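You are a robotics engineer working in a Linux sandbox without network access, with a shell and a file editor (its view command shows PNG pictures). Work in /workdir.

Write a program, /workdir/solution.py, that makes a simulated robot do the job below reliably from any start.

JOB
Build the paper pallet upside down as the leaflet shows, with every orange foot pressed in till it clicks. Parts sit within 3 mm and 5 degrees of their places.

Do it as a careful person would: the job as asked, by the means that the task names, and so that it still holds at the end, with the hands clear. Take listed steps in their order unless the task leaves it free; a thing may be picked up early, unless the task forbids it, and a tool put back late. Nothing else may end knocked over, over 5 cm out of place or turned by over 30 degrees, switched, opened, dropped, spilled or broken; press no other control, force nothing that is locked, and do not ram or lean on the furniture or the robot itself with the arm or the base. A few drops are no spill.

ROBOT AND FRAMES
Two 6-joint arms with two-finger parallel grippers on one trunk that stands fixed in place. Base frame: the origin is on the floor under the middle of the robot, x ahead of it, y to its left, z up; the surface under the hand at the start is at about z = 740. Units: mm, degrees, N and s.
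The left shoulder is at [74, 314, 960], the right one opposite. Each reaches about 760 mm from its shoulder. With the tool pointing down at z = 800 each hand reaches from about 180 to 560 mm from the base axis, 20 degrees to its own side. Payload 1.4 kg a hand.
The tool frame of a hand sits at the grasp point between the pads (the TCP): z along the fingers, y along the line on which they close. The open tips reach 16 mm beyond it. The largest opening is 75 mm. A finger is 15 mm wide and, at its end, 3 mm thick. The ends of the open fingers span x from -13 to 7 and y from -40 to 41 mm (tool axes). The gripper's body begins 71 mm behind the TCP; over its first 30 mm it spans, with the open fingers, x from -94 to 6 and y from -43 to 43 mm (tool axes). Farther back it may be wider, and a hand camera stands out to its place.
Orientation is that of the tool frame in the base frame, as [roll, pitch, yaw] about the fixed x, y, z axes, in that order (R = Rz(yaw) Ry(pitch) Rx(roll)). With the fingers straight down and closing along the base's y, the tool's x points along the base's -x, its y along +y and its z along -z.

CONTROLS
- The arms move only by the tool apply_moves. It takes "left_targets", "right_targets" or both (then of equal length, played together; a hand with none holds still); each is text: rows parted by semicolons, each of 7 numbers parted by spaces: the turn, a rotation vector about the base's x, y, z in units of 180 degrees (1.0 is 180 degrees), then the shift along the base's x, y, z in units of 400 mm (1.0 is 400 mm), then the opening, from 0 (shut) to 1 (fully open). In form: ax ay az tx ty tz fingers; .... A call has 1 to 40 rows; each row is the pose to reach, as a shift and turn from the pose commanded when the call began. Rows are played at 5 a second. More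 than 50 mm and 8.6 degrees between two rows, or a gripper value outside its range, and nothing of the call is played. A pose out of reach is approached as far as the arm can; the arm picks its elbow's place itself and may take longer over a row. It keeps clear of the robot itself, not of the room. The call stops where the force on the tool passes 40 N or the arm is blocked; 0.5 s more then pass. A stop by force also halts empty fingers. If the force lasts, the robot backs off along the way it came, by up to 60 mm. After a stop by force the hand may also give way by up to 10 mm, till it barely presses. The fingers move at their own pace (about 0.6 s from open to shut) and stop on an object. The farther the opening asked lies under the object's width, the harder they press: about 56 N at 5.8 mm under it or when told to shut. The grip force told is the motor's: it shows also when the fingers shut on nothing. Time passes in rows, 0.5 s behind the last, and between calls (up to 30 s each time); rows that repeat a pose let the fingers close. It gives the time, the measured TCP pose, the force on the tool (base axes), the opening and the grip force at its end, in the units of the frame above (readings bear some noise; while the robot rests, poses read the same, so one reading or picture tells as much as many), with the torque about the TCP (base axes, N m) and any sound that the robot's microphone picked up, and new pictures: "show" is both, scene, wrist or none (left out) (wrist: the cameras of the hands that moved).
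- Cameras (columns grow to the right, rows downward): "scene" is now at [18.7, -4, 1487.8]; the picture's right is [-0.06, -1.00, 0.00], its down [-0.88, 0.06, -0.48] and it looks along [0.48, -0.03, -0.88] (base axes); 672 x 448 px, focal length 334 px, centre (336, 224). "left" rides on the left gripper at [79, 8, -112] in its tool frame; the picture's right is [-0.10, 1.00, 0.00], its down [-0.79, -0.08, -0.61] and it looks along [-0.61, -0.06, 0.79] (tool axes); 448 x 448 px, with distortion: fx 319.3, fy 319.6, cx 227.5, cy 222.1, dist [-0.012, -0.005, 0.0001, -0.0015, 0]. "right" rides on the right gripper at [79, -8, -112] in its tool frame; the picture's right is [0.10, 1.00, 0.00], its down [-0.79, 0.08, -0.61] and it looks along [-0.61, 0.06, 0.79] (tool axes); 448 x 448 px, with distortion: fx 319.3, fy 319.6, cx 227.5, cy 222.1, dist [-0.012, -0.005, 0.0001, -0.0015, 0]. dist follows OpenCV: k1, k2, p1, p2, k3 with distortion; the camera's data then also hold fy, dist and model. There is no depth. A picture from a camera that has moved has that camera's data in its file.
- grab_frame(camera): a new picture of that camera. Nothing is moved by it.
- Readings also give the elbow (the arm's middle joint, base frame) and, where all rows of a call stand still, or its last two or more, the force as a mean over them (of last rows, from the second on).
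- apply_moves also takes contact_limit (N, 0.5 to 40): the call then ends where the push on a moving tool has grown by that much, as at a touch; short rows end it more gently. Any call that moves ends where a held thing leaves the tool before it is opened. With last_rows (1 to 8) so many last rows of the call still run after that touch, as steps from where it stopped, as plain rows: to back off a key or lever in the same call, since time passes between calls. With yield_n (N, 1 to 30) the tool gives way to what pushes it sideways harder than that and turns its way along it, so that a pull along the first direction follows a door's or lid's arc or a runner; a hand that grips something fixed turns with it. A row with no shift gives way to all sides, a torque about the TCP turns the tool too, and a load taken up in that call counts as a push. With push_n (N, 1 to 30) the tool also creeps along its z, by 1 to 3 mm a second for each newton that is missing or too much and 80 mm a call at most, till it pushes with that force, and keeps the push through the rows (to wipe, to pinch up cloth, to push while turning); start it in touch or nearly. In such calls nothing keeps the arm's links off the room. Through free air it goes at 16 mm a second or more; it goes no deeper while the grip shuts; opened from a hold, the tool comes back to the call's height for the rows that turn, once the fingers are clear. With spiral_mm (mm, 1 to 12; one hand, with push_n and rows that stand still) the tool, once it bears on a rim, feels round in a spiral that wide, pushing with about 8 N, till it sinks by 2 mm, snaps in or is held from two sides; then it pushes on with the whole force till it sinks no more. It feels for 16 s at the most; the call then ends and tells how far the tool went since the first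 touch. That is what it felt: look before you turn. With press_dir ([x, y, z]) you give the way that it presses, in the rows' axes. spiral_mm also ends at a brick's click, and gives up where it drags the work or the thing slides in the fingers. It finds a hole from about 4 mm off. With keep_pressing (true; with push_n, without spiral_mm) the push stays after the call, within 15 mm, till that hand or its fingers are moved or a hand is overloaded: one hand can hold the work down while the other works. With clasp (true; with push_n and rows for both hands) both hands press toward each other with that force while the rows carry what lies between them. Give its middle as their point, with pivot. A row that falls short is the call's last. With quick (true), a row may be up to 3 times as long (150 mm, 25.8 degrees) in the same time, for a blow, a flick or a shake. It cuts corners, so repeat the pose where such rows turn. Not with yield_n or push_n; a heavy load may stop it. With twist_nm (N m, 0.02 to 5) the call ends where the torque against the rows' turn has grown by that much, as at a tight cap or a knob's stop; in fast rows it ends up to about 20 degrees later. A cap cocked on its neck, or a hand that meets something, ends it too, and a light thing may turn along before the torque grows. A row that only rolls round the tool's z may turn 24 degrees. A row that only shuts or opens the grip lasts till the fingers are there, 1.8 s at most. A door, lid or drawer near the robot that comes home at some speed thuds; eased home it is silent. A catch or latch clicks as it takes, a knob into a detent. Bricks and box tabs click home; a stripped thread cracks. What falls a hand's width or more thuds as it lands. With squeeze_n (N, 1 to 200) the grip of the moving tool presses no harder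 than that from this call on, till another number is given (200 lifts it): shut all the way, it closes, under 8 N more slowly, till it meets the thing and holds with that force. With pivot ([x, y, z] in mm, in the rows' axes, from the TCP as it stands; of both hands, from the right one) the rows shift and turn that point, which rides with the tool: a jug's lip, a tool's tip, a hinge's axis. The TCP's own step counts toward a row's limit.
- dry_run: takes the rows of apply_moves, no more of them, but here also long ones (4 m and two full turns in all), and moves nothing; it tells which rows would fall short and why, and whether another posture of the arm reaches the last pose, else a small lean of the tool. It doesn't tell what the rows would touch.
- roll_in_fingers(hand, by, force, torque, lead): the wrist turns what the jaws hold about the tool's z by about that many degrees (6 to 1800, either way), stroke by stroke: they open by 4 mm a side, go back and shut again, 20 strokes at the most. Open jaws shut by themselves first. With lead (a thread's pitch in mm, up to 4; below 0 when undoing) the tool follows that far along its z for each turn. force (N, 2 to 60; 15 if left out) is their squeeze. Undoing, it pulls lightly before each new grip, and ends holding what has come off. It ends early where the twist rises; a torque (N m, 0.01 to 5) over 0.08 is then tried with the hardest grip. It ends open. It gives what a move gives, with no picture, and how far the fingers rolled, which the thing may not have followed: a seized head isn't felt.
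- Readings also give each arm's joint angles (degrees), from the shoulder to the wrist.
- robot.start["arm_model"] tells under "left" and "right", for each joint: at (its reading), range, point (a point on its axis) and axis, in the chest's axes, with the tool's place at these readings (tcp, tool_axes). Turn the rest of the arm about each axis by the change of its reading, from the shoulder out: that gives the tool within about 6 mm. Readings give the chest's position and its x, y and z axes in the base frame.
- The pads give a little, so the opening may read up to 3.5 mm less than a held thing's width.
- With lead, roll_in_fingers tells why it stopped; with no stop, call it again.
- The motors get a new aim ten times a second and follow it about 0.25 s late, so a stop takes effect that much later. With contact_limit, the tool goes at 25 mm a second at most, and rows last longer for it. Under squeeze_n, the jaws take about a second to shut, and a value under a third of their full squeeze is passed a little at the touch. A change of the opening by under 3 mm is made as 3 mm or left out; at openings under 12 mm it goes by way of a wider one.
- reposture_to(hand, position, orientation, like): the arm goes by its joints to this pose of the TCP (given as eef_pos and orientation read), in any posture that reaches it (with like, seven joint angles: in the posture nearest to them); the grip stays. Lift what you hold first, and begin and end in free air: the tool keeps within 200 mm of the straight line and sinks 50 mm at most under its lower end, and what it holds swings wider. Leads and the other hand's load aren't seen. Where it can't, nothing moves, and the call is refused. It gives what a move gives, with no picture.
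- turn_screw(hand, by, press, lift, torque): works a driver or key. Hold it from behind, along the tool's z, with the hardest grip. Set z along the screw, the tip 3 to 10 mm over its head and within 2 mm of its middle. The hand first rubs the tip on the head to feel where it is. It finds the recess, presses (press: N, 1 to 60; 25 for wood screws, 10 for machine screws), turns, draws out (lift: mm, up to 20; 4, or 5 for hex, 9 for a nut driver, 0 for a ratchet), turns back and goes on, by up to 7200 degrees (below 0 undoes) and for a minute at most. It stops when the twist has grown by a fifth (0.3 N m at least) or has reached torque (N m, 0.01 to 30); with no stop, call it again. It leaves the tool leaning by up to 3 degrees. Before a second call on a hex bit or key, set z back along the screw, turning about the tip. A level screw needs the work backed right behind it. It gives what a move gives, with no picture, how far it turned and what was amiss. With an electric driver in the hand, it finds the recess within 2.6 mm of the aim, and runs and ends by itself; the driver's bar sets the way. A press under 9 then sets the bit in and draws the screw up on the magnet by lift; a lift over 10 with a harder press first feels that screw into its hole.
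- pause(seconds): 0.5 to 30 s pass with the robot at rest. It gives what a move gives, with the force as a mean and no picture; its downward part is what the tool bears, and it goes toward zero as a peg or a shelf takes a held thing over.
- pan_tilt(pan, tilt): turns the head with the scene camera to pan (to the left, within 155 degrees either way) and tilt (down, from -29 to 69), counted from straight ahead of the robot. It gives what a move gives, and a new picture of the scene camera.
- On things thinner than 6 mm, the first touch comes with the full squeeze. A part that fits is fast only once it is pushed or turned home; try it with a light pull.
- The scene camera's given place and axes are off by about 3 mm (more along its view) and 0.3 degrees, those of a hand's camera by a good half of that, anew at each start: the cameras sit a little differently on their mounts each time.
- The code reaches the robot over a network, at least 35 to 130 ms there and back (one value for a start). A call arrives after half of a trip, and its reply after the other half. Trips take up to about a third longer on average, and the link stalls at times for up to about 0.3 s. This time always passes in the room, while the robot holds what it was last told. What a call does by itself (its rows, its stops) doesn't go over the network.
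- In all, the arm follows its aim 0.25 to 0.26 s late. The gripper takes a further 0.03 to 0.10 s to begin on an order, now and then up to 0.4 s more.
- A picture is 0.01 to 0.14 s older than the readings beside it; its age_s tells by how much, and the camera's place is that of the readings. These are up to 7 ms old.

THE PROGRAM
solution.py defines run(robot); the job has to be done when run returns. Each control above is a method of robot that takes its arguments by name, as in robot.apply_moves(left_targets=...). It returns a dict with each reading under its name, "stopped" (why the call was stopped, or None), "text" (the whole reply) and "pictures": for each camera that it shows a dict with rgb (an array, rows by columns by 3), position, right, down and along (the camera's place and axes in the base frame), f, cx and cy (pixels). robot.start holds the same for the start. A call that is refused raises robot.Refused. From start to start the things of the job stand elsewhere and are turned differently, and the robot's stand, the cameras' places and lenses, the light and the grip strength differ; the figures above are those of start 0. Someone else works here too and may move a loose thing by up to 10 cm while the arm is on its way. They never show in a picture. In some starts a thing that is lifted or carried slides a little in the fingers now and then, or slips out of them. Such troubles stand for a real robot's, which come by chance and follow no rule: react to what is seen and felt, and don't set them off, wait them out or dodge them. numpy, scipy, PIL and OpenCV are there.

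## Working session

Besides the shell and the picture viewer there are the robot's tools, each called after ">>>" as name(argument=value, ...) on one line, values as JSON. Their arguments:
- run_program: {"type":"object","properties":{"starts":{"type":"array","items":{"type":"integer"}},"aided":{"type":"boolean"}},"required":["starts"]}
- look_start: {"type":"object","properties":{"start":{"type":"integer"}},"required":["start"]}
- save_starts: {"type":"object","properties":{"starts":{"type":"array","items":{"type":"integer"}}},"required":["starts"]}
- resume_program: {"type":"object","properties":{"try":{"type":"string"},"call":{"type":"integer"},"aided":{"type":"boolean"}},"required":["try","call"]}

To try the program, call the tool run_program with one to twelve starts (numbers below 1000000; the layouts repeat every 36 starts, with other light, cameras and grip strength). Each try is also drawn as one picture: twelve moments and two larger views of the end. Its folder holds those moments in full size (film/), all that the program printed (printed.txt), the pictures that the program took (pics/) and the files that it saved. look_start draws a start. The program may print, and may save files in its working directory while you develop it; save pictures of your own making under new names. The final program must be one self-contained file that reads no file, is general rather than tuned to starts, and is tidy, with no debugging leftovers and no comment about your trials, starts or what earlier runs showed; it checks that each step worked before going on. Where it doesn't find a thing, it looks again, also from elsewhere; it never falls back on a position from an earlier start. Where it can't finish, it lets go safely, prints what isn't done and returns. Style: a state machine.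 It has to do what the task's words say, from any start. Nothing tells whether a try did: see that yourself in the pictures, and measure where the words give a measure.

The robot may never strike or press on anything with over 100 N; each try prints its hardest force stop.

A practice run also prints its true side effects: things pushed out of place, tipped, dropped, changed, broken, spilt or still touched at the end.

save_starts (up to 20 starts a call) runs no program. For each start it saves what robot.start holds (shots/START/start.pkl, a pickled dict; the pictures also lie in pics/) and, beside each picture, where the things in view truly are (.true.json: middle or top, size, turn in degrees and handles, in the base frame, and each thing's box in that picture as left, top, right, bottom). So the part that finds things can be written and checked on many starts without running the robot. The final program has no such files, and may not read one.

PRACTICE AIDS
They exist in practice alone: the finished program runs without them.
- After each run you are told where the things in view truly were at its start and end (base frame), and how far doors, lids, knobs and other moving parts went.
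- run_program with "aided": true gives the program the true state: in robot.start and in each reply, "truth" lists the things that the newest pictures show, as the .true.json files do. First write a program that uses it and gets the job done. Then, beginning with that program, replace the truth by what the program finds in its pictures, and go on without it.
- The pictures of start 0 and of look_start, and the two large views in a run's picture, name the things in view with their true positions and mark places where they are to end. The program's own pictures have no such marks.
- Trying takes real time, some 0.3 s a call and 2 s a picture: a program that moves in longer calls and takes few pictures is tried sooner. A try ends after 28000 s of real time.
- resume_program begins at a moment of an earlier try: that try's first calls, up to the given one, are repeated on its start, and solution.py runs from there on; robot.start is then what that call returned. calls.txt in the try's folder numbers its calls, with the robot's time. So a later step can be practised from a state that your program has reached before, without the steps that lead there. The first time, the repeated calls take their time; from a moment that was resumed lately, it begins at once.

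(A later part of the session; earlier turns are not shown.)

```bash
cd /workdir && cat src/j_job.py src/f_survey.py
```

```text
# --------------------------------------------------------------------- job

MOST_TRANSFERS, MOST_MISHAPS, MOST_SEARCHES, MOST_PULLS, MOST_PRESSES = 80, 30, 4, 4, 4
HEAD_POSES = [dict(pan=0, tilt=58), dict(pan=-20, tilt=52), dict(pan=20, tilt=52)]


class Job:
    """The state machine: each state does one step, checks it, and gives the next state."""

    def __init__(self, robot):
        self.troubles = (Mishap, robot.Refused)
        self.link, self.world = Link(robot), World()
        self.hands = [Hand(self.link, side, self.world) for side in SIDES]
        self.planner = Planner(self.hands, self.world)
        self.transfer = self.failed = None
        self.uncalibrated = list(self.hands)
        self.transfers = self.mishaps = self.searches = self.pulls = 0

    def run(self):
        state = self.prepare
        while state:
            say("==", state.__name__)  #DEV
            checkpoint(self, state)  #DEV
            try:
                state = state()
            except self.troubles as trouble:
                print("Trouble:", trouble)
                say("TROUBLE", trouble)  #DEV
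                self.failed, self.mishaps = state, self.mishaps + 1
                spare = MOST_MISHAPS - self.mishaps
                state = self.recover if spare > 0 else self.give_up if spare > -3 else self.report

    def prepare(self):
        for hand in self.hands:
            hand.follow([PARKED], rest=2)
        self.link.call("pan_tilt", **HEAD_POSES[0])
        return self.survey

    def survey(self):
        """With both arms out of the way, sees where everything lies."""
        for hand in self.hands:
            hand.park()
        if not self.world.update(self.link.view("scene"), [hand.held for hand in self.hands]):
            self.link.call("pan_tilt", **HEAD_POSES[(self.mishaps + 1) % len(HEAD_POSES)])
            raise Mishap("the deck is not to be seen")
        compare_world(self.world)  #DEV
        if any(hand.held for hand in self.hands):
            return self.set_aside
        return self.calibrate if self.uncalibrated else self.plan

    def search(self):
        """Looks again from elsewhere for the parts that are missing or seem out of reach."""
        world = self.world
        self.searches += 1
        for part in world.loose():
            world.forget(part)
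        del world.doubted[::2]
        for slot in world.slots:
            slot.seen_empty = False
        for head in HEAD_POSES[::-1]:
            self.link.call("pan_tilt", **head)
            world.update(self.link.view("scene"), [])
        for hand in self.hands:
            if any(map(world.missing, STEPS)):
                hand.sweep()
        return self.plan

    def calibrate(self):
        """Learns from pictures of the deck where each hand truly is."""
        while self.uncalibrated:
            hand = self.uncalibrated[-1]
            side, hand.calibration = SIDES[hand.side], Calibration(hand.side)
            for x, y, z, yaw, pitch in ((-100, 80, 220, -20, 0), (-50, 150, 190, -70, 10), (-40, 60, 150, 10, 0)):
                hand.travel(pose(self.world.deck.place + [x, side * y, z], rot_z(side * yaw) @ rot_y(pitch) @ DOWN))
                hand.look()
            hand.park()
            self.uncalibrated.pop()
        return self.plan

    def plan(self):
        slots = [slot for slot in self.world.slots if slot.part is None]
        if not slots or self.transfers >= MOST_TRANSFERS:
            return self.press
        if self.pulls < MOST_PULLS:
            self.transfer = self.planner.deck_pull()
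            self.pulls += 1 if self.transfer else MOST_PULLS
            if self.transfer:
                say("PULL", self.transfer.arm.side, self.transfer.take[:3, 3], self.transfer.goal[:3, 3] - self.world.deck.place, round(self.transfer.cost, 1))  #DEV
                return self.pull_deck
        self.transfers += 1
        self.transfer = t = self.planner.next_transfer([slot for slot in slots if slot.kind == slots[0].kind])
        if t: say("PLAN", t.part.kind, t.arm.side, t.part.place, "->", t.goal[:3, 3], "slot" if t.slot else "", "a%d l%d s%d k%d" % (t.grasp.along, t.grasp.lean, t.grasp.short, t.grasp.skew), round(t.cost, 1))  #DEV
        return self.sight if self.transfer else self.search if self.searches < MOST_SEARCHES else self.press

    def pull_deck(self):
        self.transfer.arm.pull(self.transfer)
        return self.survey

    def sight(self):
        """Looks at the part from close by; one that already sits in a slot stays there."""
        hand, part = self.transfer.arm, self.transfer.part
        part.failures += 1
        hand.opening = self.transfer.grasp.opening
        hand.travel(backed_off(self.transfer.take))
        hand.find(part)
        slot = self.world.slot_at(part)
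        if slot and slot.holds(part):
            slot.fill(part)
            return self.survey
        return self.rake if self.transfer.grasp is STROKE else self.take

    def rake(self):
        self.transfer.arm.rake(self.transfer)
        return self.survey

    def take(self):
        self.transfer.arm.take(self.transfer)
        return self.seat if self.transfer.slot else self.set_down

    def set_down(self):
        transfer = self.transfer
        transfer.arm.set_down(transfer.goal, transfer.put, transfer.grasp.opening)
        transfer.part.failures -= 1
        if transfer.grasp not in GRASPS[transfer.part.kind]:
            self.planner.fetched.append(transfer.part)
        return self.survey

    def seat(self):
        hand, slot, part = self.transfer.arm, self.transfer.slot, self.transfer.part
        slot.seen_empty = False
        if not hand.seat(slot, self.transfer.put):
            raise Mishap("a %s does not go in" % part.kind)
        part.at = slot.settled(part)
        hand.let_go(self.transfer.grasp.opening)
        return self.check

    def check(self):
        """Sees whether the part that was let go sits in its slot."""
        hand, slot, part = self.transfer.arm, self.transfer.slot, self.transfer.part
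        hand.look()
        if not hand.inspect(part):
            self.world.forget(part)
            raise Mishap("a %s is not where it was let go" % part.kind)
        compare(hand, part)  #DEV
        if not slot.holds(part):
            raise Mishap("a %s does not sit in its place" % part.kind)
        slot.fill(part)
        return self.survey

    def press(self):
        """Presses each foot, and again while a click is lacking: a foot may have clicked as it was put in."""
        feet = [slot for slot in self.world.slots if slot.kind == "foot" and slot.part]
        most = MOST_PRESSES if self.link.clicks < len(feet) else 1
        slots = [slot for slot in feet if not slot.clicked and slot.presses < most]
        if not slots:
            return self.finish
        slot = min(slots, key=lambda slot: (slot.presses, -slot.at[1, 3]))
        slot.presses += 1
        choice = self.planner.press(slot)
        if choice:
            hand, tool = choice
            for other in self.hands:
                if other is not hand:
                    other.park()
            slot.clicked = hand.press(slot, tool)
            say("PRESSED", slot.at[:3, 3], slot.clicked, self.link.sounds)  #DEV
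        return self.press

    def recover(self):
        """Lifts the hands clear, forgets a part that has left the fingers, and shuns the pose that failed."""
        if self.failed in (self.sight, self.take, self.rake):
            self.transfer.arm.failed_poses.append(self.transfer.take)
        elif self.failed in (self.set_down, self.seat, self.check):
            self.transfer.arm.failed_poses.append(self.transfer.put)
        for hand in self.hands:
            if hand.held and hand.width < self.transfer.grasp.width - 9:
                self.world.forget(hand.held)
                hand.held = None
            if np.abs(hand.q - PARKED).max() > 5 and hand.tool[2, 3] < TABLE + 180:
                hand.glide(raised(hand.tool, 40))
        return self.set_aside if self.transfer and self.transfer.arm.held and self.failed != self.set_aside else self.survey

    def set_aside(self):
        """Frees a hand that still holds a part after a mishap."""
        hand, grasp = self.transfer.arm, self.transfer.grasp
        aside = self.planner.set_aside(hand, grasp)
        if aside:
            hand.set_down(aside.goal, aside.put, grasp.opening)
        else:
            hand.set_down(self.transfer.origin, self.transfer.take, grasp.opening)
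        return self.survey if self.mishaps < MOST_MISHAPS else self.press

    def give_up(self):
        """Puts down what is held, and presses the feet that are in."""
        return self.set_aside if any(hand.held for hand in self.hands) else self.press

    def finish(self):
        for hand in self.hands:
            hand.park()
        self.link.view("scene")  #DEV
        compare_world(self.world)  #DEV
        return self.report

    def report(self):
        slots = self.world.slots
        lacks = ["%d of the %s parts not in place" % (count, kind) for kind in STEPS
                 for count in [COUNTS[kind] - sum(slot.kind == kind and slot.part is not None for slot in slots)] if count]
        unclicked = COUNTS["foot"] - self.link.clicks
        lacks += ["%d feet not clicked in" % unclicked] * (unclicked > 0)
        print("Not done: " + ", ".join(lacks) if lacks else "The pallet is built, and all six feet clicked.")


def run(robot):
    Job(robot).run()


# ------------------------------------------------------------------ survey

COUNTS = {"deck": 1, "foot": 6, "runner": 3, "core": 6}
TABLE_HALF = np.array([360, 650, 0])
LEAFLET_LEAN, LEAFLET_WIDTH, LEAFLET_HEIGHT = 23.0, 420.0, 297.0


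def resting_poses(kind, place):
    """The ways in which a part can rest on a level surface at this place, each with how unusual it is."""
    poses = []
    for tilt, height in RESTS[kind]:
        if kind in ("deck", "runner"):
            headings = range(0, 180, 3)
        else:
            headings = range(0, 180 if kind == "core" else 360, 12) if 0 < tilt < 180 else [0]
        odd = {90: 0.1, 180: 0.05}.get(tilt, 0.0)
        poses += [(pose(place + height * UP, rot_z(turn) @ rot_y(tilt)), odd) for turn in headings]
    return poses


def level_grid(middle, half, pitch):
    steps = np.arange(-round(half / pitch), round(half / pitch) + 1) * pitch
    x, y = np.meshgrid(steps, steps)
    return middle + np.dstack([x, y, 0 * x])


def widened(mask, pixels):
    return cv2.dilate(mask, cv2.getStructuringElement(cv2.MORPH_ELLIPSE, (2 * pixels + 1,) * 2))


def table_outline(view):
    """The corners of the table top, where its rectangle covers the most blue; or None."""
    blue, best = ramp(-view.warmth, 0.03, 0.22) * view.free, (0.3, None)
    for yaw in range(-12, 13):
        grid = level_grid(np.zeros(3), 1000, 10)[:, 40:161] @ rot_z(yaw).T + [600, 0, TABLE]
        cover = cv2.blur(view.sample(blue, view.pixels(grid)), (TABLE_HALF[0] // 5 + 1, TABLE_HALF[1] // 5 + 1),
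                         borderType=cv2.BORDER_CONSTANT)
        _, most, _, spot = cv2.minMaxLoc(cover)
        if most > best[0]:
            best = (most, grid[spot[::-1]] + TABLE_HALF * np.array([[1, 1, 0], [1, -1, 0], [-1, -1, 0], [-1, 1, 0]]) @ rot_z(yaw).T)
    return best[1]


def depth_inside(outline, points):
    """How far the points lie inside a convex outline."""
    inward = unit(np.cross(UP, np.roll(outline, 1, axis=0) - outline))
    inward *= np.sign(((outline.mean(axis=0) - outline) * inward).sum(axis=1))[:, None]
    return (points @ inward.T - (outline * inward).sum(axis=1)).min(axis=1)


class Survey:
    """Finds the parts in one picture: outlines are matched with the colours, then fitted to the edges."""

    def __init__(self, view, outline):
        self.view = view
        self.card = ramp(view.warmth, -0.05, 0.2)
        self.orange = ramp(view.redness, 0.2, 0.5) * widened((view.redness > 0.53).astype(np.uint8), 2)
        rows, columns = np.indices(view.free.shape)[:, ::2, ::2]
        inside = depth_inside(outline, view.on_level(np.c_[columns.ravel(), rows.ravel()], TABLE)) > 0
        self.table = cv2.resize(inside.reshape(rows.shape).astype(np.uint8), view.free.shape[::-1]) & view.free

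    def paper_edges(self, lightness):
        """The long near edges of the patches of white that are this much lighter than the table."""
        view = self.view
        paper = (view.warmth > -0.08) & (view.warmth < 0.36) & (view.light > np.median(view.light[self.table > 0]) + lightness)
        paper = cv2.morphologyEx(paper.astype(np.uint8) & self.table, cv2.MORPH_OPEN, np.ones((2, 2)))
        outlines = cv2.findContours(paper, cv2.RETR_EXTERNAL, cv2.CHAIN_APPROX_SIMPLE)[0]
        for hull in sorted(map(cv2.convexHull, outlines), key=cv2.contourArea, reverse=True)[:3]:
            corners = view.on_level(cv2.approxPolyDP(hull, 2.5, True)[:, 0], TABLE)
            sides = [(a, b) for a, b in zip(corners, np.roll(corners, 1, axis=0)) if abs(a[1] - b[1]) > 200]
            if sides and cv2.contourArea(hull) > 1500:
                yield min(sides, key=lambda side: side[0][0] + side[1][0])

    def leaflet(self):
        """The leaflet, from the line along which its white margin meets the table; or None."""
        edges = [(abs(np.linalg.norm(b - a) - LEAFLET_WIDTH) + 20 * (rank - lightness), a, b)
                 for lightness in (0.3, 0.1, -0.1, -0.3) for rank, (a, b) in enumerate(self.paper_edges(lightness))]
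        if not edges:
            return None
        _, a, b = min(edges, key=lambda edge: edge[0])
        turn = rot_z(heading(np.cross(b - a, UP) * np.sign(b[1] - a[1]))) @ rot_y(LEAFLET_LEAN)
        half = np.array([20, LEAFLET_WIDTH / 2 + 15, LEAFLET_HEIGHT / 2 + 5])
        return Part("leaflet", pose((a + b) / 2 + turn @ [16, 0, LEAFLET_HEIGHT / 2], turn), [(half, 0.0, False)])

    def evidence(self, kind, known):
        """Per pixel: 1 where it looks like an unknown part of this kind, -1 where it can't be one."""
        looks = self.orange if kind == "foot" else self.card * (1 - self.orange)
        evidence = (2 * looks - 1 + (self.orange if kind != "foot" else 0)) * self.table
        for part in sorted(known, key=lambda part: part.kind != "deck"):
            covered = widened(self.view.shape_of(part.hulls()), 1) > 0
            if part.kind == "deck" and kind != "foot" and covered.any():
                evidence[covered] = self._against_deck(kind, part, covered)[covered]
            elif part.kind == kind or kind != "foot":
                evidence[covered] = -0.15
            elif part.kind == "leaflet":
                evidence[covered] = np.minimum(evidence[covered], 0.05)
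        return evidence.astype(np.float32)

    def _against_deck(self, kind, deck, covered):
        """On the deck, runners show as duller and lighter card, and cores as duller card."""
        view = self.view
        duller = ramp(np.median(view.redness[covered]) - view.redness, 0.02, 0.07)
        lighter = view.light - np.median(view.light[covered])
        looks = duller * (ramp(lighter, 0.0, 0.2) if kind == "runner" else ramp(-lighter, -0.25, -0.1))
        floors = view.shape_of(carry(deck.at, circle(np.array([x, y, 0]), DISC_RADIUS + 3, 12, 0)[:, :3]) for x, y in HOLES)
        top = view.shape_of([deck.hulls()[0][1::2]])
        return np.where((floors > 0) | (cv2.erode(top, np.ones((3, 3))) == 0), -0.1, 1.8 * looks - 0.8)

    def matches(self, kind, evidence, place):
        """Resting parts near this place whose outlines cover the evidence well, each with how well."""
        view, half = self.view, SOLIDS[kind][0][0]
        size = np.linalg.norm(half) + 45
        pitch, level = size / 45, place + half.min() * UP
        patch = view.sample(evidence, view.pixels(level_grid(level, size + 0.8 * np.linalg.norm(half) + 15, pitch)))
        found = []
        for at, odd in resting_poses(kind, place):
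            shape = np.zeros((91, 91), np.float32)
            for hull in Part(kind, at).hulls():
                cast = view.eye + (hull - view.eye) * ((level[2] - view.eye[2]) / (hull[:, 2:] - view.eye[2]))
                paint(shape, (cast - level)[:, :2] / pitch + 45, 1)
            inner = cv2.matchTemplate(patch, shape, cv2.TM_CCORR)
            around = cv2.matchTemplate(patch, widened(shape, 2) - shape, cv2.TM_CCORR)
            _, top, _, spot = cv2.minMaxLoc(inner - 0.6 * around)
            shift = (np.array(spot) - (len(inner) - 1) / 2) * pitch
            found.append((top * (1 - odd), Part(kind, shifted(at, np.r_[shift, 0])), inner[spot[::-1]] / shape.sum() - odd))
        return [match[1:] for match in sorted(found, key=lambda match: -match[0])[:6 if kind == "foot" else 3]]

    def likeliest(self, kind, evidence, place, known):
        """The part near this place that suits colours and edges best, and how well, up to 1."""
        best = (None, 0.0)
        for part, cover in self.matches(kind, evidence, place):
            if cover > 0.3:
                slack = 10 if kind in ("deck", "runner") else 4
                fit = Fit(self.view, [part], [Freedom.level([part], slack, 5)], known).refine((4, 3, 2))
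                best = max(best, (part, 0.6 * fit.share(part) + 0.4 * cover), key=lambda match: match[1])
        return best

    def find(self, kind, known, doubted=()):
        """The likeliest part of this kind besides the known things, or None. At doubted places it has to be plain."""
        view, evidence = self.view, self.evidence(kind, known)
        blobs = cv2.morphologyEx((cv2.GaussianBlur(evidence, (0, 0), 1.2) > 0.25).astype(np.uint8), cv2.MORPH_CLOSE, np.ones((5, 5)))
        thickness, best = cv2.distanceTransform(blobs, cv2.DIST_L2, 3), (None, 0.52)
        for _ in range(12):
            _, thickest, _, seed = cv2.minMaxLoc(thickness)
            if thickest < 2 or best[1] > 0.8:
                break
            place, higher = (view.on_level([seed], level + 22)[0] - 22 * UP for level in (TABLE, TABLE + 2 * DECK_HALF[2]))
            if any(part.kind == "deck" and part.distance(higher - 5 * UP) < 0 for part in known):
                place = higher
            part, quality = self.likeliest(kind, evidence, place, known)
            if part:
                quality -= 0.12 * sum(np.linalg.norm(part.place - spot) < 40 for spot in doubted)
                best = max(best, (part, quality), key=lambda match: match[1])
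            cv2.circle(thickness, seed, int(1.5 * thickest) + 4, 0, -1)
        self.last = best[1]  #DEV
        return best[0]
```

```bash
cd /workdir && cat src/d_view.py
```

```text
# ---------------------------------------------------------------- pictures

def paint(plane, pixels, value):
    """Fills the convex hull of these pixels."""
    cv2.fillConvexPoly(plane, cv2.convexHull(np.round(pixels * 8).astype(np.int32)), value, shift=3)


class View:
    """A picture with its camera's lens and pose, and its colours made independent of brightness."""

    def __init__(self, picture):
        axes = np.array([picture["right"], picture["down"], picture["along"]], float).T
        self.camera = pose(picture["position"], Rotation.from_matrix(axes).as_matrix())
        self.focus = float(picture["f"])
        self.lens = np.array([[self.focus, 0, picture["cx"]], [0, picture.get("fy", self.focus), picture["cy"]], [0, 0, 1]])
        self.bend = np.array(picture.get("dist", np.zeros(5)), float)
        self.rgb = self._balanced(cv2.GaussianBlur(np.asarray(picture["rgb"], np.float32), (0, 0), 0.6))
        self.free = np.zeros(self.rgb.shape[:2], np.uint8)
        self.free[2:-2, 2:-2] = 1
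        log = np.log(self.rgb + 6)
        self.warmth = log[..., 0] - log[..., 2]
        self.redness = log[..., 0] - log[..., 1]
        self.light = log[..., 1]

    @staticmethod
    def _balanced(rgb):
        """Takes out the colour cast, as far as the blue table shows it."""
        red, green, blue = np.log(rgb[::3, ::3].reshape(-1, 3).T + 6)
        table = (red - blue < -0.1) & (red - green < -0.03) & (green > 3.3)
        if table.sum() < 600:
            return rgb
        warmer = np.clip(-0.37 - np.percentile((red - blue)[table], 25), -0.08, 0.2)
        redder = np.clip(-0.19 - np.percentile((red - green)[table], 25), -0.04, 0.08)
        return rgb * np.exp([redder, 0, redder - warmer]).astype(np.float32)

    @property
    def eye(self):
        return self.camera[:3, 3]

    def pixels(self, points):
        local = (points - self.eye) @ self.camera[:3, :3]
        depth = np.maximum(local[..., 2], 1)
        x, y = np.clip(local[..., 0] / depth, -2, 2), np.clip(local[..., 1] / depth, -2, 2)
        k1, k2, p1, p2, k3 = self.bend
        r = x * x + y * y
        scale = 1 + r * (k1 + r * (k2 + r * k3))
        bent = np.stack([x * scale + 2 * p1 * x * y + p2 * (r + 2 * x * x),
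                         y * scale + 2 * p2 * x * y + p1 * (r + 2 * y * y)], axis=-1)
        return bent * np.diag(self.lens)[:2] + self.lens[:2, 2]

    def rays(self, pixels):
        flat = cv2.undistortPoints(np.asarray(pixels, float).reshape(-1, 1, 2), self.lens, self.bend)[:, 0]
        return unit(np.c_[flat, np.ones(len(flat))]) @ self.camera[:3, :3].T

    def on_level(self, pixels, height):
        rays = self.rays(pixels)
        return self.eye + rays * ((height - self.eye[2]) / np.minimum(rays[:, 2], -0.05))[:, None]

    @staticmethod
    def sample(plane, pixels, mode=cv2.INTER_LINEAR):
        grid = np.ascontiguousarray(pixels if pixels.ndim == 3 else pixels[None], np.float32)
        values = cv2.remap(plane, grid, None, mode)
        return values if pixels.ndim == 3 else values[0]

    def sees(self, pixels):
        return self.sample(self.free, pixels, cv2.INTER_NEAREST) > 0

    def shape_of(self, hulls):
        """The mask of the pixels that these convex hulls cover."""
        mask = np.zeros_like(self.free)
        for hull in hulls:
            paint(mask, self.pixels(hull), 1)
        return mask

    def covered_by(self, part):
        """The mask of the pixels that a part covers; one can see through a runner's holes."""
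        mask = self.shape_of(part.hulls())
        for x in (-HOLE_OUT, HOLE_OUT) if part.kind == "runner" else ():
            top, bottom = (self.shape_of([carry(part.at, circle(np.array([x, 0, z]), RUNNER_HOLE, 24, 0)[:, :3])])
                           for z in (RUNNER_HALF[2], RUNNER_BORE_DEPTH - RUNNER_HALF[2]))
            mask[(top & bottom) > 0] = 0
        return mask

    def edge_offsets(self, points, normals, kinds, reach):
        """Seeks each edge across its run. Gives which were found, and how far outward they lie, in pixels."""
        at = self.pixels(points)
        out = unit(self.pixels(points + 0.1 * normals) - at)
        steps = np.arange(-reach - 2.5, reach + 2.6, 0.5)
        line = at[:, None] + out[:, None] * steps[:, None]
        beside = np.c_[-out[:, 1], out[:, 0]][:, None]
        profile = sum(self.sample(self.rgb, line + k * beside) for k in (-1, 0, 1)) / 3
        free = self.sees(line)
        inner = (profile[:, :-10] + profile[:, 1:-9] + profile[:, 2:-8] + profile[:, 3:-7]) / 4
        outer = (profile[:, 7:-3] + profile[:, 8:-2] + profile[:, 9:-1] + profile[:, 10:]) / 4
        score = edge_scores(np.log(inner + 6), np.log(outer + 6), kinds) * (free[:, :-10] & free[:, 10:])
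        best = (score * (1 - 0.4 * (steps[5:-5] / reach) ** 2)).argmax(axis=1)
        each = np.arange(len(points))
        slope = ((profile[:, :-2] - profile[:, 2:]) * (inner - outer)[each, best][:, None]).sum(axis=2)
        near = best[:, None] + 4 + np.arange(-3, 4)
        weight = np.maximum(slope[each[:, None], near], 0) ** 2 + 1e-9
        contrast = np.log((inner[each, best].sum(axis=1) + 18) / (outer[each, best].sum(axis=1) + 18))
        offset = (weight * steps[1:-1][near]).sum(axis=1) / weight.sum(axis=1) - BLEED[kinds] - 0.25 * contrast
        found = self.rays(at + out * offset[:, None])
        return score[each, best] > 0.12, self.focus * (found * normals).sum(axis=1)


def ramp(value, low, high):
    return np.clip((value - low) / (high - low), 0, 1)


def edge_scores(inner, outer, kinds):
    """How well the step between two log colours suits each kind of edge."""
    step = inner - outer
    warmer, redder, brighter = step[..., 0] - step[..., 2], step[..., 0] - step[..., 1], step[..., 1]
    warmth, redness = inner[..., 0] - inner[..., 2], inner[..., 0] - inner[..., 1]
    card = ramp(warmth, 0.1, 0.3) * ramp(redness, 0.62, 0.5)
    orange, pink = ramp(redness, 0.35, 0.5) * 1.5 * redder, 1.5 * redness - 0.5 * warmth
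    glare = np.maximum(3.75 * redder - 1.25 * warmer, 0.5 * brighter) * ramp(pink, -0.02, 0.06) * ramp(warmth, 0.1, 0.25)
    choices = {
        WARM: card * (0.8 * warmer + 0.3 * step[..., 0]),
        BRIGHT: card * brighter,
        DISC: card * warmer,
        ORANGE: orange,
        GLOSS: np.maximum(orange, glare),
        PALE: card * (0.8 * brighter + 0.25 * step[..., 0]),
        TUBE: card * np.maximum(warmer, 0.6 * np.abs(brighter) + np.maximum(redder, -2.2 * redder)),
        BORE: card * brighter * ramp(warmth - warmer, 0.0, 0.15),
    }
    return np.choose(kinds[:, None], [choices[kind] for kind in EDGE_KINDS])


class Freedom:
    """A way in which parts may lie off their assumed poses: twists about a centre, scaled to one sigma."""

    def __init__(self, parts, centre, twists):
        self.parts, self.centre, self.twists = parts, np.array(centre, float), np.array(twists, float).reshape(-1, 6).T

    @classmethod
    def level(cls, parts, shift, turn, lift=0.0, tilt=0.0):
        spread = np.diag([shift, shift, lift, tilt, tilt, turn])
        return cls(parts, parts[0].place, spread[np.diag(spread) > 0])

    def motion(self, amounts):
        return nudged(pose(self.centre), self.twists @ amounts) @ pose(-self.centre)

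    def velocities(self, points):
        turns = np.radians(self.twists[3:].T)
        return self.twists[:3].T + np.cross(turns, (points - self.centre)[:, None])


class Fit:
    """Fits the edges of parts to a picture. A freedom whose parts are None belongs to the camera."""

    EDGE_NOISE = 0.8

    def __init__(self, view, parts, freedoms, screens=()):
        self.view, self.parts, self.freedoms, self.screens = view, parts, freedoms, list(screens)
        self.first_camera = view.camera.copy()
        self.first_poses = [part.at.copy() for part in parts]
        ends = np.cumsum([0] + [f.twists.shape[1] for f in freedoms])
        self.spans = [slice(a, b) for a, b in zip(ends, ends[1:])]
        self.amounts = np.zeros(ends[-1])
        self.doubt = np.eye(ends[-1])
        self.shown, self.matched = np.zeros(len(parts)), np.zeros(len(parts))

    def apply(self, amounts):
        self.amounts = amounts
        self.view.camera = self.first_camera
        for part, at in zip(self.parts, self.first_poses):
            part.at = at
        for freedom, span in list(zip(self.freedoms, self.spans))[::-1]:
            motion = freedom.motion(amounts[span])
            if freedom.parts is None:
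                self.view.camera = motion @ self.view.camera
            for part in freedom.parts or ():
                part.at = motion @ part.at

    def undo(self):
        self.apply(np.zeros(len(self.amounts)))

    def visible_edges(self):
        """Edge points in sight with their normals, kinds, parts' numbers and velocities per freedom."""
        eye, found = self.view.eye, []
        for number, part in enumerate(self.parts):
            points, _, normals, kinds = part.edges(eye)
            keep = self.view.sees(self.view.pixels(points)) if len(points) else np.zeros(0, bool)
            if not keep.any():
                continue
            points, normals, kinds = points[keep], normals[keep], kinds[keep]
            keep = np.ones(len(points), bool)
            for other in self.parts + self.screens:
                if other is not part:
                    alike = other.kind == part.kind and part.kind != "runner"
                    keep &= ~other.hides(eye, points, -0.5 if other.kind == "deck" else 1.5, np.inf if alike else -2.5)
            speeds = np.zeros((len(points), len(self.amounts), 3))
            for freedom, span in zip(self.freedoms, self.spans):
                if freedom.parts is None:
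                    speeds[:, span] = -freedom.velocities(points)
                elif part in freedom.parts:
                    speeds[:, span] = freedom.velocities(points)
            found.append([a[keep] for a in (points, normals, kinds, np.full(len(points), number), speeds)])
        if sum(len(f[0]) for f in found) < 6:
            return None
        return [np.concatenate(column) for column in zip(*found)]

    def search(self, blur=3.0, rounds=6):
        """Finds the rough match from far off, by the colours on either side of the edges."""
        view, random = self.view, np.random.default_rng(0)
        planes = np.dstack([ramp(view.warmth, 0.15, 0.45) * ramp(view.redness, 0.62, 0.5), ramp(view.redness, 0.45, 0.6),
                            0.7 * view.light]).astype(np.float32)
        weights = {WARM: (1, 0, 0.2), BRIGHT: (0.3, 0, 0.8), DISC: (1, 0, 0), ORANGE: (0, 1, 0),
                   GLOSS: (0, 1, 0.3), PALE: (0.5, 0, 0.8), TUBE: (1, 0, 0), BORE: (0, 0, 0.8)}
        weights = np.array([weights[kind] for kind in EDGE_KINDS], np.float32)
        best = self.amounts[None] + random.normal(size=(900, len(self.amounts)))
        best[0] = self.amounts
        for round_ in range(rounds):
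            edges = self.visible_edges()
            if edges is None:
                return self
            points, normals, kinds, _, speeds = edges
            width = max(1.0, blur * 0.8 ** round_)
            soft = cv2.GaussianBlur(planes, (0, 0), width * 0.7)
            out = unit(view.pixels(points + 0.1 * normals) - view.pixels(points)) * (width + 0.5)
            at = view.pixels(points + np.tensordot(best - self.amounts, speeds, (1, 1)))
            step = ((view.sample(soft, at - out) - view.sample(soft, at + out)) * weights[kinds]).sum(axis=2)
            score = (np.clip(step, -0.3, 0.7) * (view.sees(at - out) & view.sees(at + out))).sum(axis=1)
            best = best[np.argsort(0.25 * (best ** 2).sum(axis=1) - score)[:16]]
            self.apply(best[0])
            picks = random.integers(0, 16, (3, 250))
            best = np.vstack([best, best[picks[0]] + 0.6 * (best[picks[1]] - best[picks[2]])
                              + random.normal(size=(250, len(self.amounts))) * 0.25 * 0.6 ** round_])
        return self

    def refine(self, reaches=(6, 4, 3, 2, 2)):
        """Robust least squares on the edges found within these numbers of pixels."""
        prior = np.eye(len(self.amounts))
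        for reach in reaches:
            edges = self.visible_edges()
            if edges is None:
                self.shown[:], self.matched[:], self.doubt = 0, 0, prior
                break
            points, normals, kinds, owners, speeds = edges
            found, offsets = self.view.edge_offsets(points, normals, kinds, reach)
            scale = self.view.focus / np.linalg.norm(points - self.view.eye, axis=1)
            slopes = (speeds * normals[:, None]).sum(axis=2) * scale[:, None]
            step = np.zeros(len(self.amounts))
            for width in (reach, reach * 0.6, reach * 0.4, max(reach * 0.3, 1.0)):
                weight = found / (1 + ((offsets - slopes @ step) / width) ** 2) ** 2 / self.EDGE_NOISE ** 2
                self.doubt = np.linalg.inv(slopes.T @ (slopes * weight[:, None]) + prior)
                step = self.doubt @ (slopes.T @ (weight * offsets) - self.amounts)
            self.apply(self.amounts + step)
            good = found & (np.abs(offsets - slopes @ step) < 1.0)
            behind = self.view.sample(self.view.warmth, self.view.pixels(points + 3 * normals / scale[:, None]))
            telling = np.where((kinds == TUBE) & (behind > 0.15), 0.3, 1)
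            self.shown = np.bincount(owners, telling, len(self.parts))
            self.matched = np.bincount(owners, telling * good, len(self.parts))
            self.debug = (points, normals, kinds, owners, found, offsets - slopes @ step)  #DEV
        return self

    def share(self, part):
        """The share of the part's visible edges that were matched."""
        number = self.parts.index(part)
        return self.matched[number] / max(self.shown[number], 8)

    def count(self, part):
        return self.matched[self.parts.index(part)]

    def contradicts(self, part):
        """Whether much of the part should be in sight, and isn't there."""
        return self.shown[self.parts.index(part)] >= 25 and self.share(part) < 0.35

    def covariance(self, freedom):
        span = self.spans[self.freedoms.index(freedom)]
        return freedom.twists @ self.doubt[span, span] @ freedom.twists.T


def best_fit(view, part, freedoms, screens):
    """Fits one part with ever wider freedoms till it matches, searching for the last; gives the share matched."""
    start, best = part.at, (0.0, part.at)
    for freedom in freedoms:
        part.at = start
        fit = Fit(view, [part], [freedom], screens)
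        share = (fit.search() if freedom is freedoms[-1] else fit).refine((5, 4, 3, 2, 2)).share(part)
        say("      fit", round(share, 2), fit.shown, twist_between(start, part.at))  #DEV
        if share > best[0] + 0.07:
            best = (share, part.at)
            note("part", view, fit)  #DEV
        if best[0] > 0.8:
            break
    part.at = best[1] if best[0] > 0.45 else start
    return best[0]
```

```bash
cd /workdir && cat dev/q28.py; echo ------; cat dev/q24.py; echo -----; cat dev/rp.py; echo -----; cat dev/lg.py; echo ----; cat dev/st.py; echo; cat dev/ed.py; ls runs | tail -30
```

```text
__name__='x'
exec(open('/workdir/dev/q21.py').read()); import re
R=[]
for run in sys.argv[1:]:
    try: ST=pickle.load(open(run+'/states.pkl','rb'))
    except Exception as e: continue
    keys=sorted(ST); H={h.side:h for h in pickle.loads(ST[keys[len(keys)//4]])[1].hands}
    looks={}
    for l in open(run+'/log.txt'):
        m=re.match(r'(\d+)\s+look( IMPLAUSIBLE)?(.*)\[(.*)\]',l)
        if m: looks[int(m.group(1))]=(bool(m.group(2)),np.array(m.group(4).split(),float))
    for n,s,Q,q,r in trace(run):
        if n+1 in looks and n>keys[0]:
            c=H[s].calibration; mg=lambda T:516.24-np.hypot(*arm_plane(s,T)[2:])
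            a,b=mg(forward(s,Q[-1])),mg(c.tool(Q[-1]))
            if min(a,b)<22: R.append((int(run.split('start')[1]),n,SIDES[s],a,b,looks[n+1][0],np.linalg.norm(looks[n+1][1][:3]),np.abs(np.diff(Q[:,2])).max(),np.abs(q-Q[-1]).max()))
R=np.array(R); print(len(R))
for b in R[np.argsort(np.minimum(R[:,3],R[:,4]))]:
    if b[5] or b[6]>6 or min(b[3],b[4])<7: print('start %d call %d side %d read %.1f true %.1f imp %d corr %.1f step %.0f err %.1f'%tuple(b))
m=np.minimum(R[:,3],R[:,4])
for lo in range(-10,22,2):
    k=(m>=lo)&(m<lo+2)
    if k.any(): print(lo,k.sum(),'imp',R[k,5].sum(),'corr',np.percentile(R[k,6],[50,90]))
------
__name__='x'
exec(open('/workdir/dev/q21.py').read())
for run in sys.argv[1:]:
    ST=pickle.load(open(run+'/states.pkl','rb')); keys=sorted(ST); out=[]; dirty={}
    log=open(run+'/log.txt').read()
    for n,s,Q,q,r in trace(run):
        if q[2]<38 or Q[-1,2]<36:
            k=min([k for k in keys if k>=n] or [keys[-1]]); h=[h for h in pickle.loads(ST[k])[1].hands if h.side==s][0]
            T=h.calibration.tool(q); _,_,o,u=arm_plane(s,T); _,_,o2,u2=arm_plane(s,forward(s,q))
            out.append('%d%s q%.0f/%.0f read%.1f true%.1f off%.1f%s%s'%(n,s[0],q[2],Q[-1,2],516.2-np.hypot(o2,u2),516.2-np.hypot(o,u),h.calibration.x[2],' STOP' if r['stopped'] else '',' IMP' if '\n%d    look IMP'%(n+1) in log else ''))
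    print(run[-7:],'; '.join(out[:22]))
-----
# replay from a checkpoint with recorded replies:  job=load(run,n); play(job,until)
exec(open('/workdir/dev/rv.py').read())
import types; _m=sys.modules['sol']=types.ModuleType('sol'); vars(_m).update({k:v for k,v in globals().items() if isinstance(v,type)})
def logcall(*a): pass
def checkpoint(*a): pass
def compare(*a): pass
def compare_world(*a): pass
class Done(BaseException): pass
class Robot:
    class Refused(Exception): pass
    def __init__(s,r,n):
        s.r,s.n,s.until=r,n,n
        s.start=[c[2] for c in r.C[:n] if 'left_eef_pos' in c[2]][-1]
    def __getattr__(s,name):
        def call(**a):
            if s.n>=s.until: s.asked=(name,a); raise Done()
            c=s.r.C[s.n]; s.n+=1
            assert c[0]==name,(s.n,c[0],name)
            x=dict(c[2]); x.setdefault('stopped',None)
            if name=='grab_frame': x['pictures']={a['camera']:s.r.pic(s.n)}
            return x
        return call
def _patch(old,new):
    for k,v in vars(new).items(): vars(old).setdefault(k,v)
def load(run,n=None):
    r=Run(run); ST=pickle.load(open(run+'/states.pkl','rb')); n=max(k for k in ST if n is None or k<=n)
    name,job=pickle.loads(ST[n]); robot=Robot(r,n); fresh=Job(robot)
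    job.link.robot,job.link.reply,job.troubles,job.first=robot,robot.start,fresh.troubles,name
    for o,f in [(job,fresh),(job.world,fresh.world),(job.planner,fresh.planner)]+list(zip(job.hands,fresh.hands))+list(zip(job.world.slots,pallet_slots(job.world.deck)))+[(p,Part(p.kind,p.at)) for p in job.world.things if p.kind in SOLIDS]: _patch(o,f)
    return job
def play(job,until):
    job.link.robot.until=until; job.prepare=lambda: getattr(job,job.first)
    try: job.run()
    except Done: pass
-----
# compact seat log:  lg.py RUN [from] [to]
import sys,re
L=open(sys.argv[1]+'/log.txt').read().splitlines(); a=int(sys.argv[2]) if len(sys.argv)>2 else 0; b=int(sys.argv[3]) if len(sys.argv)>3 else 1e9
sq=lambda s:re.sub(r'\[ ','[',re.sub(r'\s+',' ',s)).replace('.0,',',').replace('.0]',']').replace('. ',' ').replace(' ]',']')
for i,l in enumerate(L):
    m=re.match(r'(\d+) ',l)
    if not m: print(l); continue
    if not a<=int(m.group(1))<=b: continue
    if re.search('PLAN|TROUBLE|PRESSED|CALL|tight|lost|refound|found in|hover|peck| way |down|again|Error',l):
        l=re.sub(r' error .*','',l); t=L[i+1] if i+1<len(L) and 'truth' in L[i+1] else ''
        t=re.search(r'truth (\[.*?\]) tilt (\d+) mine-truth (\[.*?\])',t)
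        print(sq(l+(' | T%s t%s e%s'%t.groups() if t else ''))[:230])
----
# seat statistics over runs
import sys,re,numpy as np
np.set_printoptions(precision=1,suppress=True,linewidth=200)
S={}; vec=lambda s:np.array(s.replace(',',' ').split(),float)
for d in sys.argv[1:]:
    L=open(d+'/log.txt').read().splitlines(); kind=None
    for i,l in enumerate(L):
        m=re.search(r'PLAN (\w+)',l)
        if m: kind=m.group(1); s=S.setdefault(kind,dict(seats=0,hov=0,peck=0,first=[],later=[],e=[],h=[]))
        if ' way [' in l: s['seats']+=1
        m=re.search(r'hover (\d+) miss \[(.*?)\]',l)
        if m:
            s['hov']+=1; s['first' if m.group(1)=='0' else 'later'].append(vec(m.group(2))[:3]); t=re.search(r'mine-truth \[(.*?)\]',L[i+1])
            if t and np.linalg.norm(vec(t.group(1)))<9: s['e'].append(vec(t.group(1)))
        m=re.search(r'peck \d+ \[.*?\] \[(.*?)\]',l)
        if m: s['peck']+=1; t=re.search(r'truth \[(.*?)\]',L[i+1]); s['h'].append('%.0f/%s'%(vec(m.group(1)).max(),int(vec(t.group(1))[2])%100 if t else '-'))
for k,s in S.items():
    if s['hov']: print(k,'seats',s['seats'],'hovers',s['hov'],'pecks',s['peck'],'rms first',np.sqrt(np.mean(np.square(s['first']),0)),'later',np.sqrt(np.mean(np.square(s['later']),0)),'e',s['e'] and np.mean(s['e'],0),'+-',s['e'] and np.std(s['e'],0)); print('    ',' '.join(s['h']) if k!='foot' else ' '.join(h for h in s['h'] if int(h.split('/')[0])>23))

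def sub(p,old,new,n=1):
    p='/workdir/'+p; s=open(p).read(); assert old in s,(p,old); open(p,'w').write(s.replace(old,new,n))
def between(p,a,b,new):
    p='/workdir/'+p; s=open(p).read(); i=s.index(a); j=s.index(b,i) if b else len(s); open(p,'w').write(s[:i]+new+s[j:])
021_start12
021_start14
021_start18
021_start2
021_start8
021_start9
024_start10
024_start11
024_start13
024_start16
024_start17
024_start19
024_start20
024_start21
024_start22
024_start3
024_start5
024_start7
025_start36
025_start39
025_start44
025_start46
025_start50
025_start51
025_start52
025_start53
025_start54
025_start59
025_start60
025_start63
```

```bash
cd /workdir && cat dev/build.py; cat dev/harness.py 2>/dev/null | head -150; ls dev | tr '\n' ' '
```

```text
import glob,sys,re
src=''.join(open(f).read() for f in sorted(glob.glob('/workdir/src/*.py')))
if 'final' in sys.argv: src=''.join(l for l in src.splitlines(True) if '#DEV' not in l)
else: src+=open('/workdir/dev/harness.py').read()+''.join(open(f).read() for f in sys.argv[1:])
compile(src,'solution.py','exec'); open('/workdir/solution.py','w').write(src); print(len(src.splitlines()),'lines')


import pickle as _pickle, time as _time, traceback as _tb
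np.set_printoptions(precision=1, suppress=True, linewidth=200)
_LOG = open('log.txt', 'w'); _N = [0]; _NOTES = []; _TRUTH = [None]; _T0 = _time.time(); _CALLS = []; _CAM = [None]
def say(*a): print(_N[0], *a, file=_LOG, flush=True)
def logcall(name, arguments, reply):
    _N[0] += 1
    if name == 'grab_frame': _TRUTH[0] = reply.get('truth'); _CAM[0] = arguments['camera']
    extra = {k: v for k, v in reply.items() if not k.startswith(('left_', 'right_', 'chest', 'head ')) and 'allow' not in k and 'mean force' not in k
             and k not in ('text', 'time', 'pictures', 'truth', 'taken', 'stops so far') and not k.startswith('stopped in') and v}
    if extra: say('   CALL', name, {k: v for k, v in arguments.items() if 'targets' not in k}, extra)
    _CALLS.append((name, arguments, {k: v for k, v in reply.items() if k not in ('pictures', 'text')}))
def note(tag, view, fit):
    d = getattr(fit, 'debug', None)
    _NOTES.append(dict(n=_N[0], cam=_CAM[0], tag=tag, camera=view.camera.copy(), parts=[(p.kind, p.at.copy()) for p in fit.parts], free=np.packbits(view.free),
                       px=None if d is None else view.pixels(d[0]).astype(np.float32), found=None if d is None else d[4], off=None if d is None else d[5].astype(np.float32)))
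_TDECK = [None]
def _to_mine(world):
    for t in _TRUTH[0] or []:
        if t['name'] == 'pallet deck': _TDECK[0] = t
    t = _TDECK[0]
    return np.zeros(3) if t is None else np.r_[world.deck.place[:2] - t['centre'][:2], 0]
def _near(part, shift):
    ts = [t for t in _TRUTH[0] or [] if t['name'] == 'pallet ' + part.kind]
    return min(ts, key=lambda t: np.linalg.norm(part.place - shift - t['centre'])) if ts else None
def compare(hand, part):
    shift = _to_mine(hand.world); t = _near(part, shift)
    if t: say('      truth', t['centre'], 'tilt', t['tilt'], 'mine-truth', part.place - shift - t['centre'], 'my tilt %.1f' % angle_between(part.axis, UP), 'deck', _TDECK[0]['centre'][:2], _TDECK[0]['yaw'])
def compare_world(world):
    if not _TRUTH[0]: return
    shift = _to_mine(world); bad = []
    for p in world.parts:
        t = _near(p, shift)
        if t is None or np.linalg.norm(p.place - shift - t['centre']) > 6: bad.append((p.kind, p.place.round().tolist(), t and (t['centre'], t['tilt'])))
    say('   world', _TDECK[0]['centre'], _TDECK[0]['yaw'], shift[:2], 'missing', [world.missing(k) for k in STEPS], 'bad', bad)
import sys as _sys, types as _types, os as _os
_mod = _sys.modules['sol'] = _types.ModuleType('sol'); _STATES = {}; _own = Part.__module__
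for _k, _v in list(globals().items()):
    if isinstance(_v, type) and _v.__module__ == _own: _v.__module__ = 'sol'; setattr(_mod, _k, _v)
RESUME = None
def checkpoint(job, state):
    if state.__name__ not in ('plan', 'press'): return
    keep = job.link.robot, job.link.reply, job.troubles, [h.sight for h in job.hands]
    job.link.robot = job.link.reply = job.troubles = job.failed = None
    for h in job.hands: h.sight = None
    _STATES[_N[0]] = _pickle.dumps((state.__name__, job))
    job.link.robot, job.link.reply, job.troubles = keep[:3]
    for h, s in zip(job.hands, keep[3]): h.sight = s
def _patch(old, new):
    for k, v in vars(new).items(): vars(old).setdefault(k, v)
def resumed(robot):
    name, job = _pickle.loads(_pickle.load(open('/workdir/runs/%s/states.pkl' % RESUME[0], 'rb'))[RESUME[1]])
    fresh = Job(robot); job.link.robot, job.link.reply, job.troubles = robot, robot.start, fresh.troubles
    for o, n in [(job, fresh), (job.world, fresh.world), (job.planner, fresh.planner)] + list(zip(job.hands, fresh.hands)) + list(zip(job.world.slots, pallet_slots(job.world.deck))) + [(p, Part(p.kind, p.at)) for p in job.world.things if p.kind in SOLIDS]: _patch(o, n)
    job.mishaps = 0; _TDECK[0] = dict(centre=job.world.deck.place.round().tolist(), yaw=0)
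    def prepare():
        for hand in job.hands: hand.refresh(); hand.follow([hand.q], rest=1)
        return getattr(job, RESUME[2] if len(RESUME) > 2 else name)
    job.prepare = prepare; job.run()
MOST_MISHAPS = 12
_run = run
def run(robot):
    try: (resumed if RESUME else _run)(robot)
    except Exception: say(_tb.format_exc()); print(_tb.format_exc()[-600:])
    finally:
        _pickle.dump(_STATES, open('states.pkl', 'wb')); _pickle.dump((_NOTES, _CALLS), open('notes.pkl', 'wb')); print('calls', _N[0], 'robot s', [c[2]['time'] for c in _CALLS if 'time' in c[2]][-1], 'real s', round(_time.time() - _T0), 'cpu', round(_time.process_time()))
a.png a1.py b.png b1.py b2.py b3.py b4.py build.py c0.py c1.py c2.py cal1.pkl cal1.py cal2.py cal3.py cal4.py e1.py e2.py e3.py e4.py e5.py e6.py e7.py e8.py ed.py far.py g0.py h1.py h2.py harness.py hv.py hv2.py k0.py lg.py lib.py lib0.py mont.py ov.py p1.py p2.py p3.py p4.py p5.py p6.py p7.py p8.py p9.py q1.py q10.py q11.py q12.py q13.py q14.py q15.py q16.py q17.py q18.py q19.py q2.py q20.py q21.py q22.py q23.py q24.py q25.py q26.py q27.py q28.py q29.py q3.py q4.py q5.py q6.py q7.py q8.py q9.py rp.py rv.py s1.py s2.py s3.py s4.py s5.py sheet.py smoke.py st.py t1.py t2.py t3.py t4.py t5.py t6.py top.py v0.py x0.py x1.py x2.py 
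```

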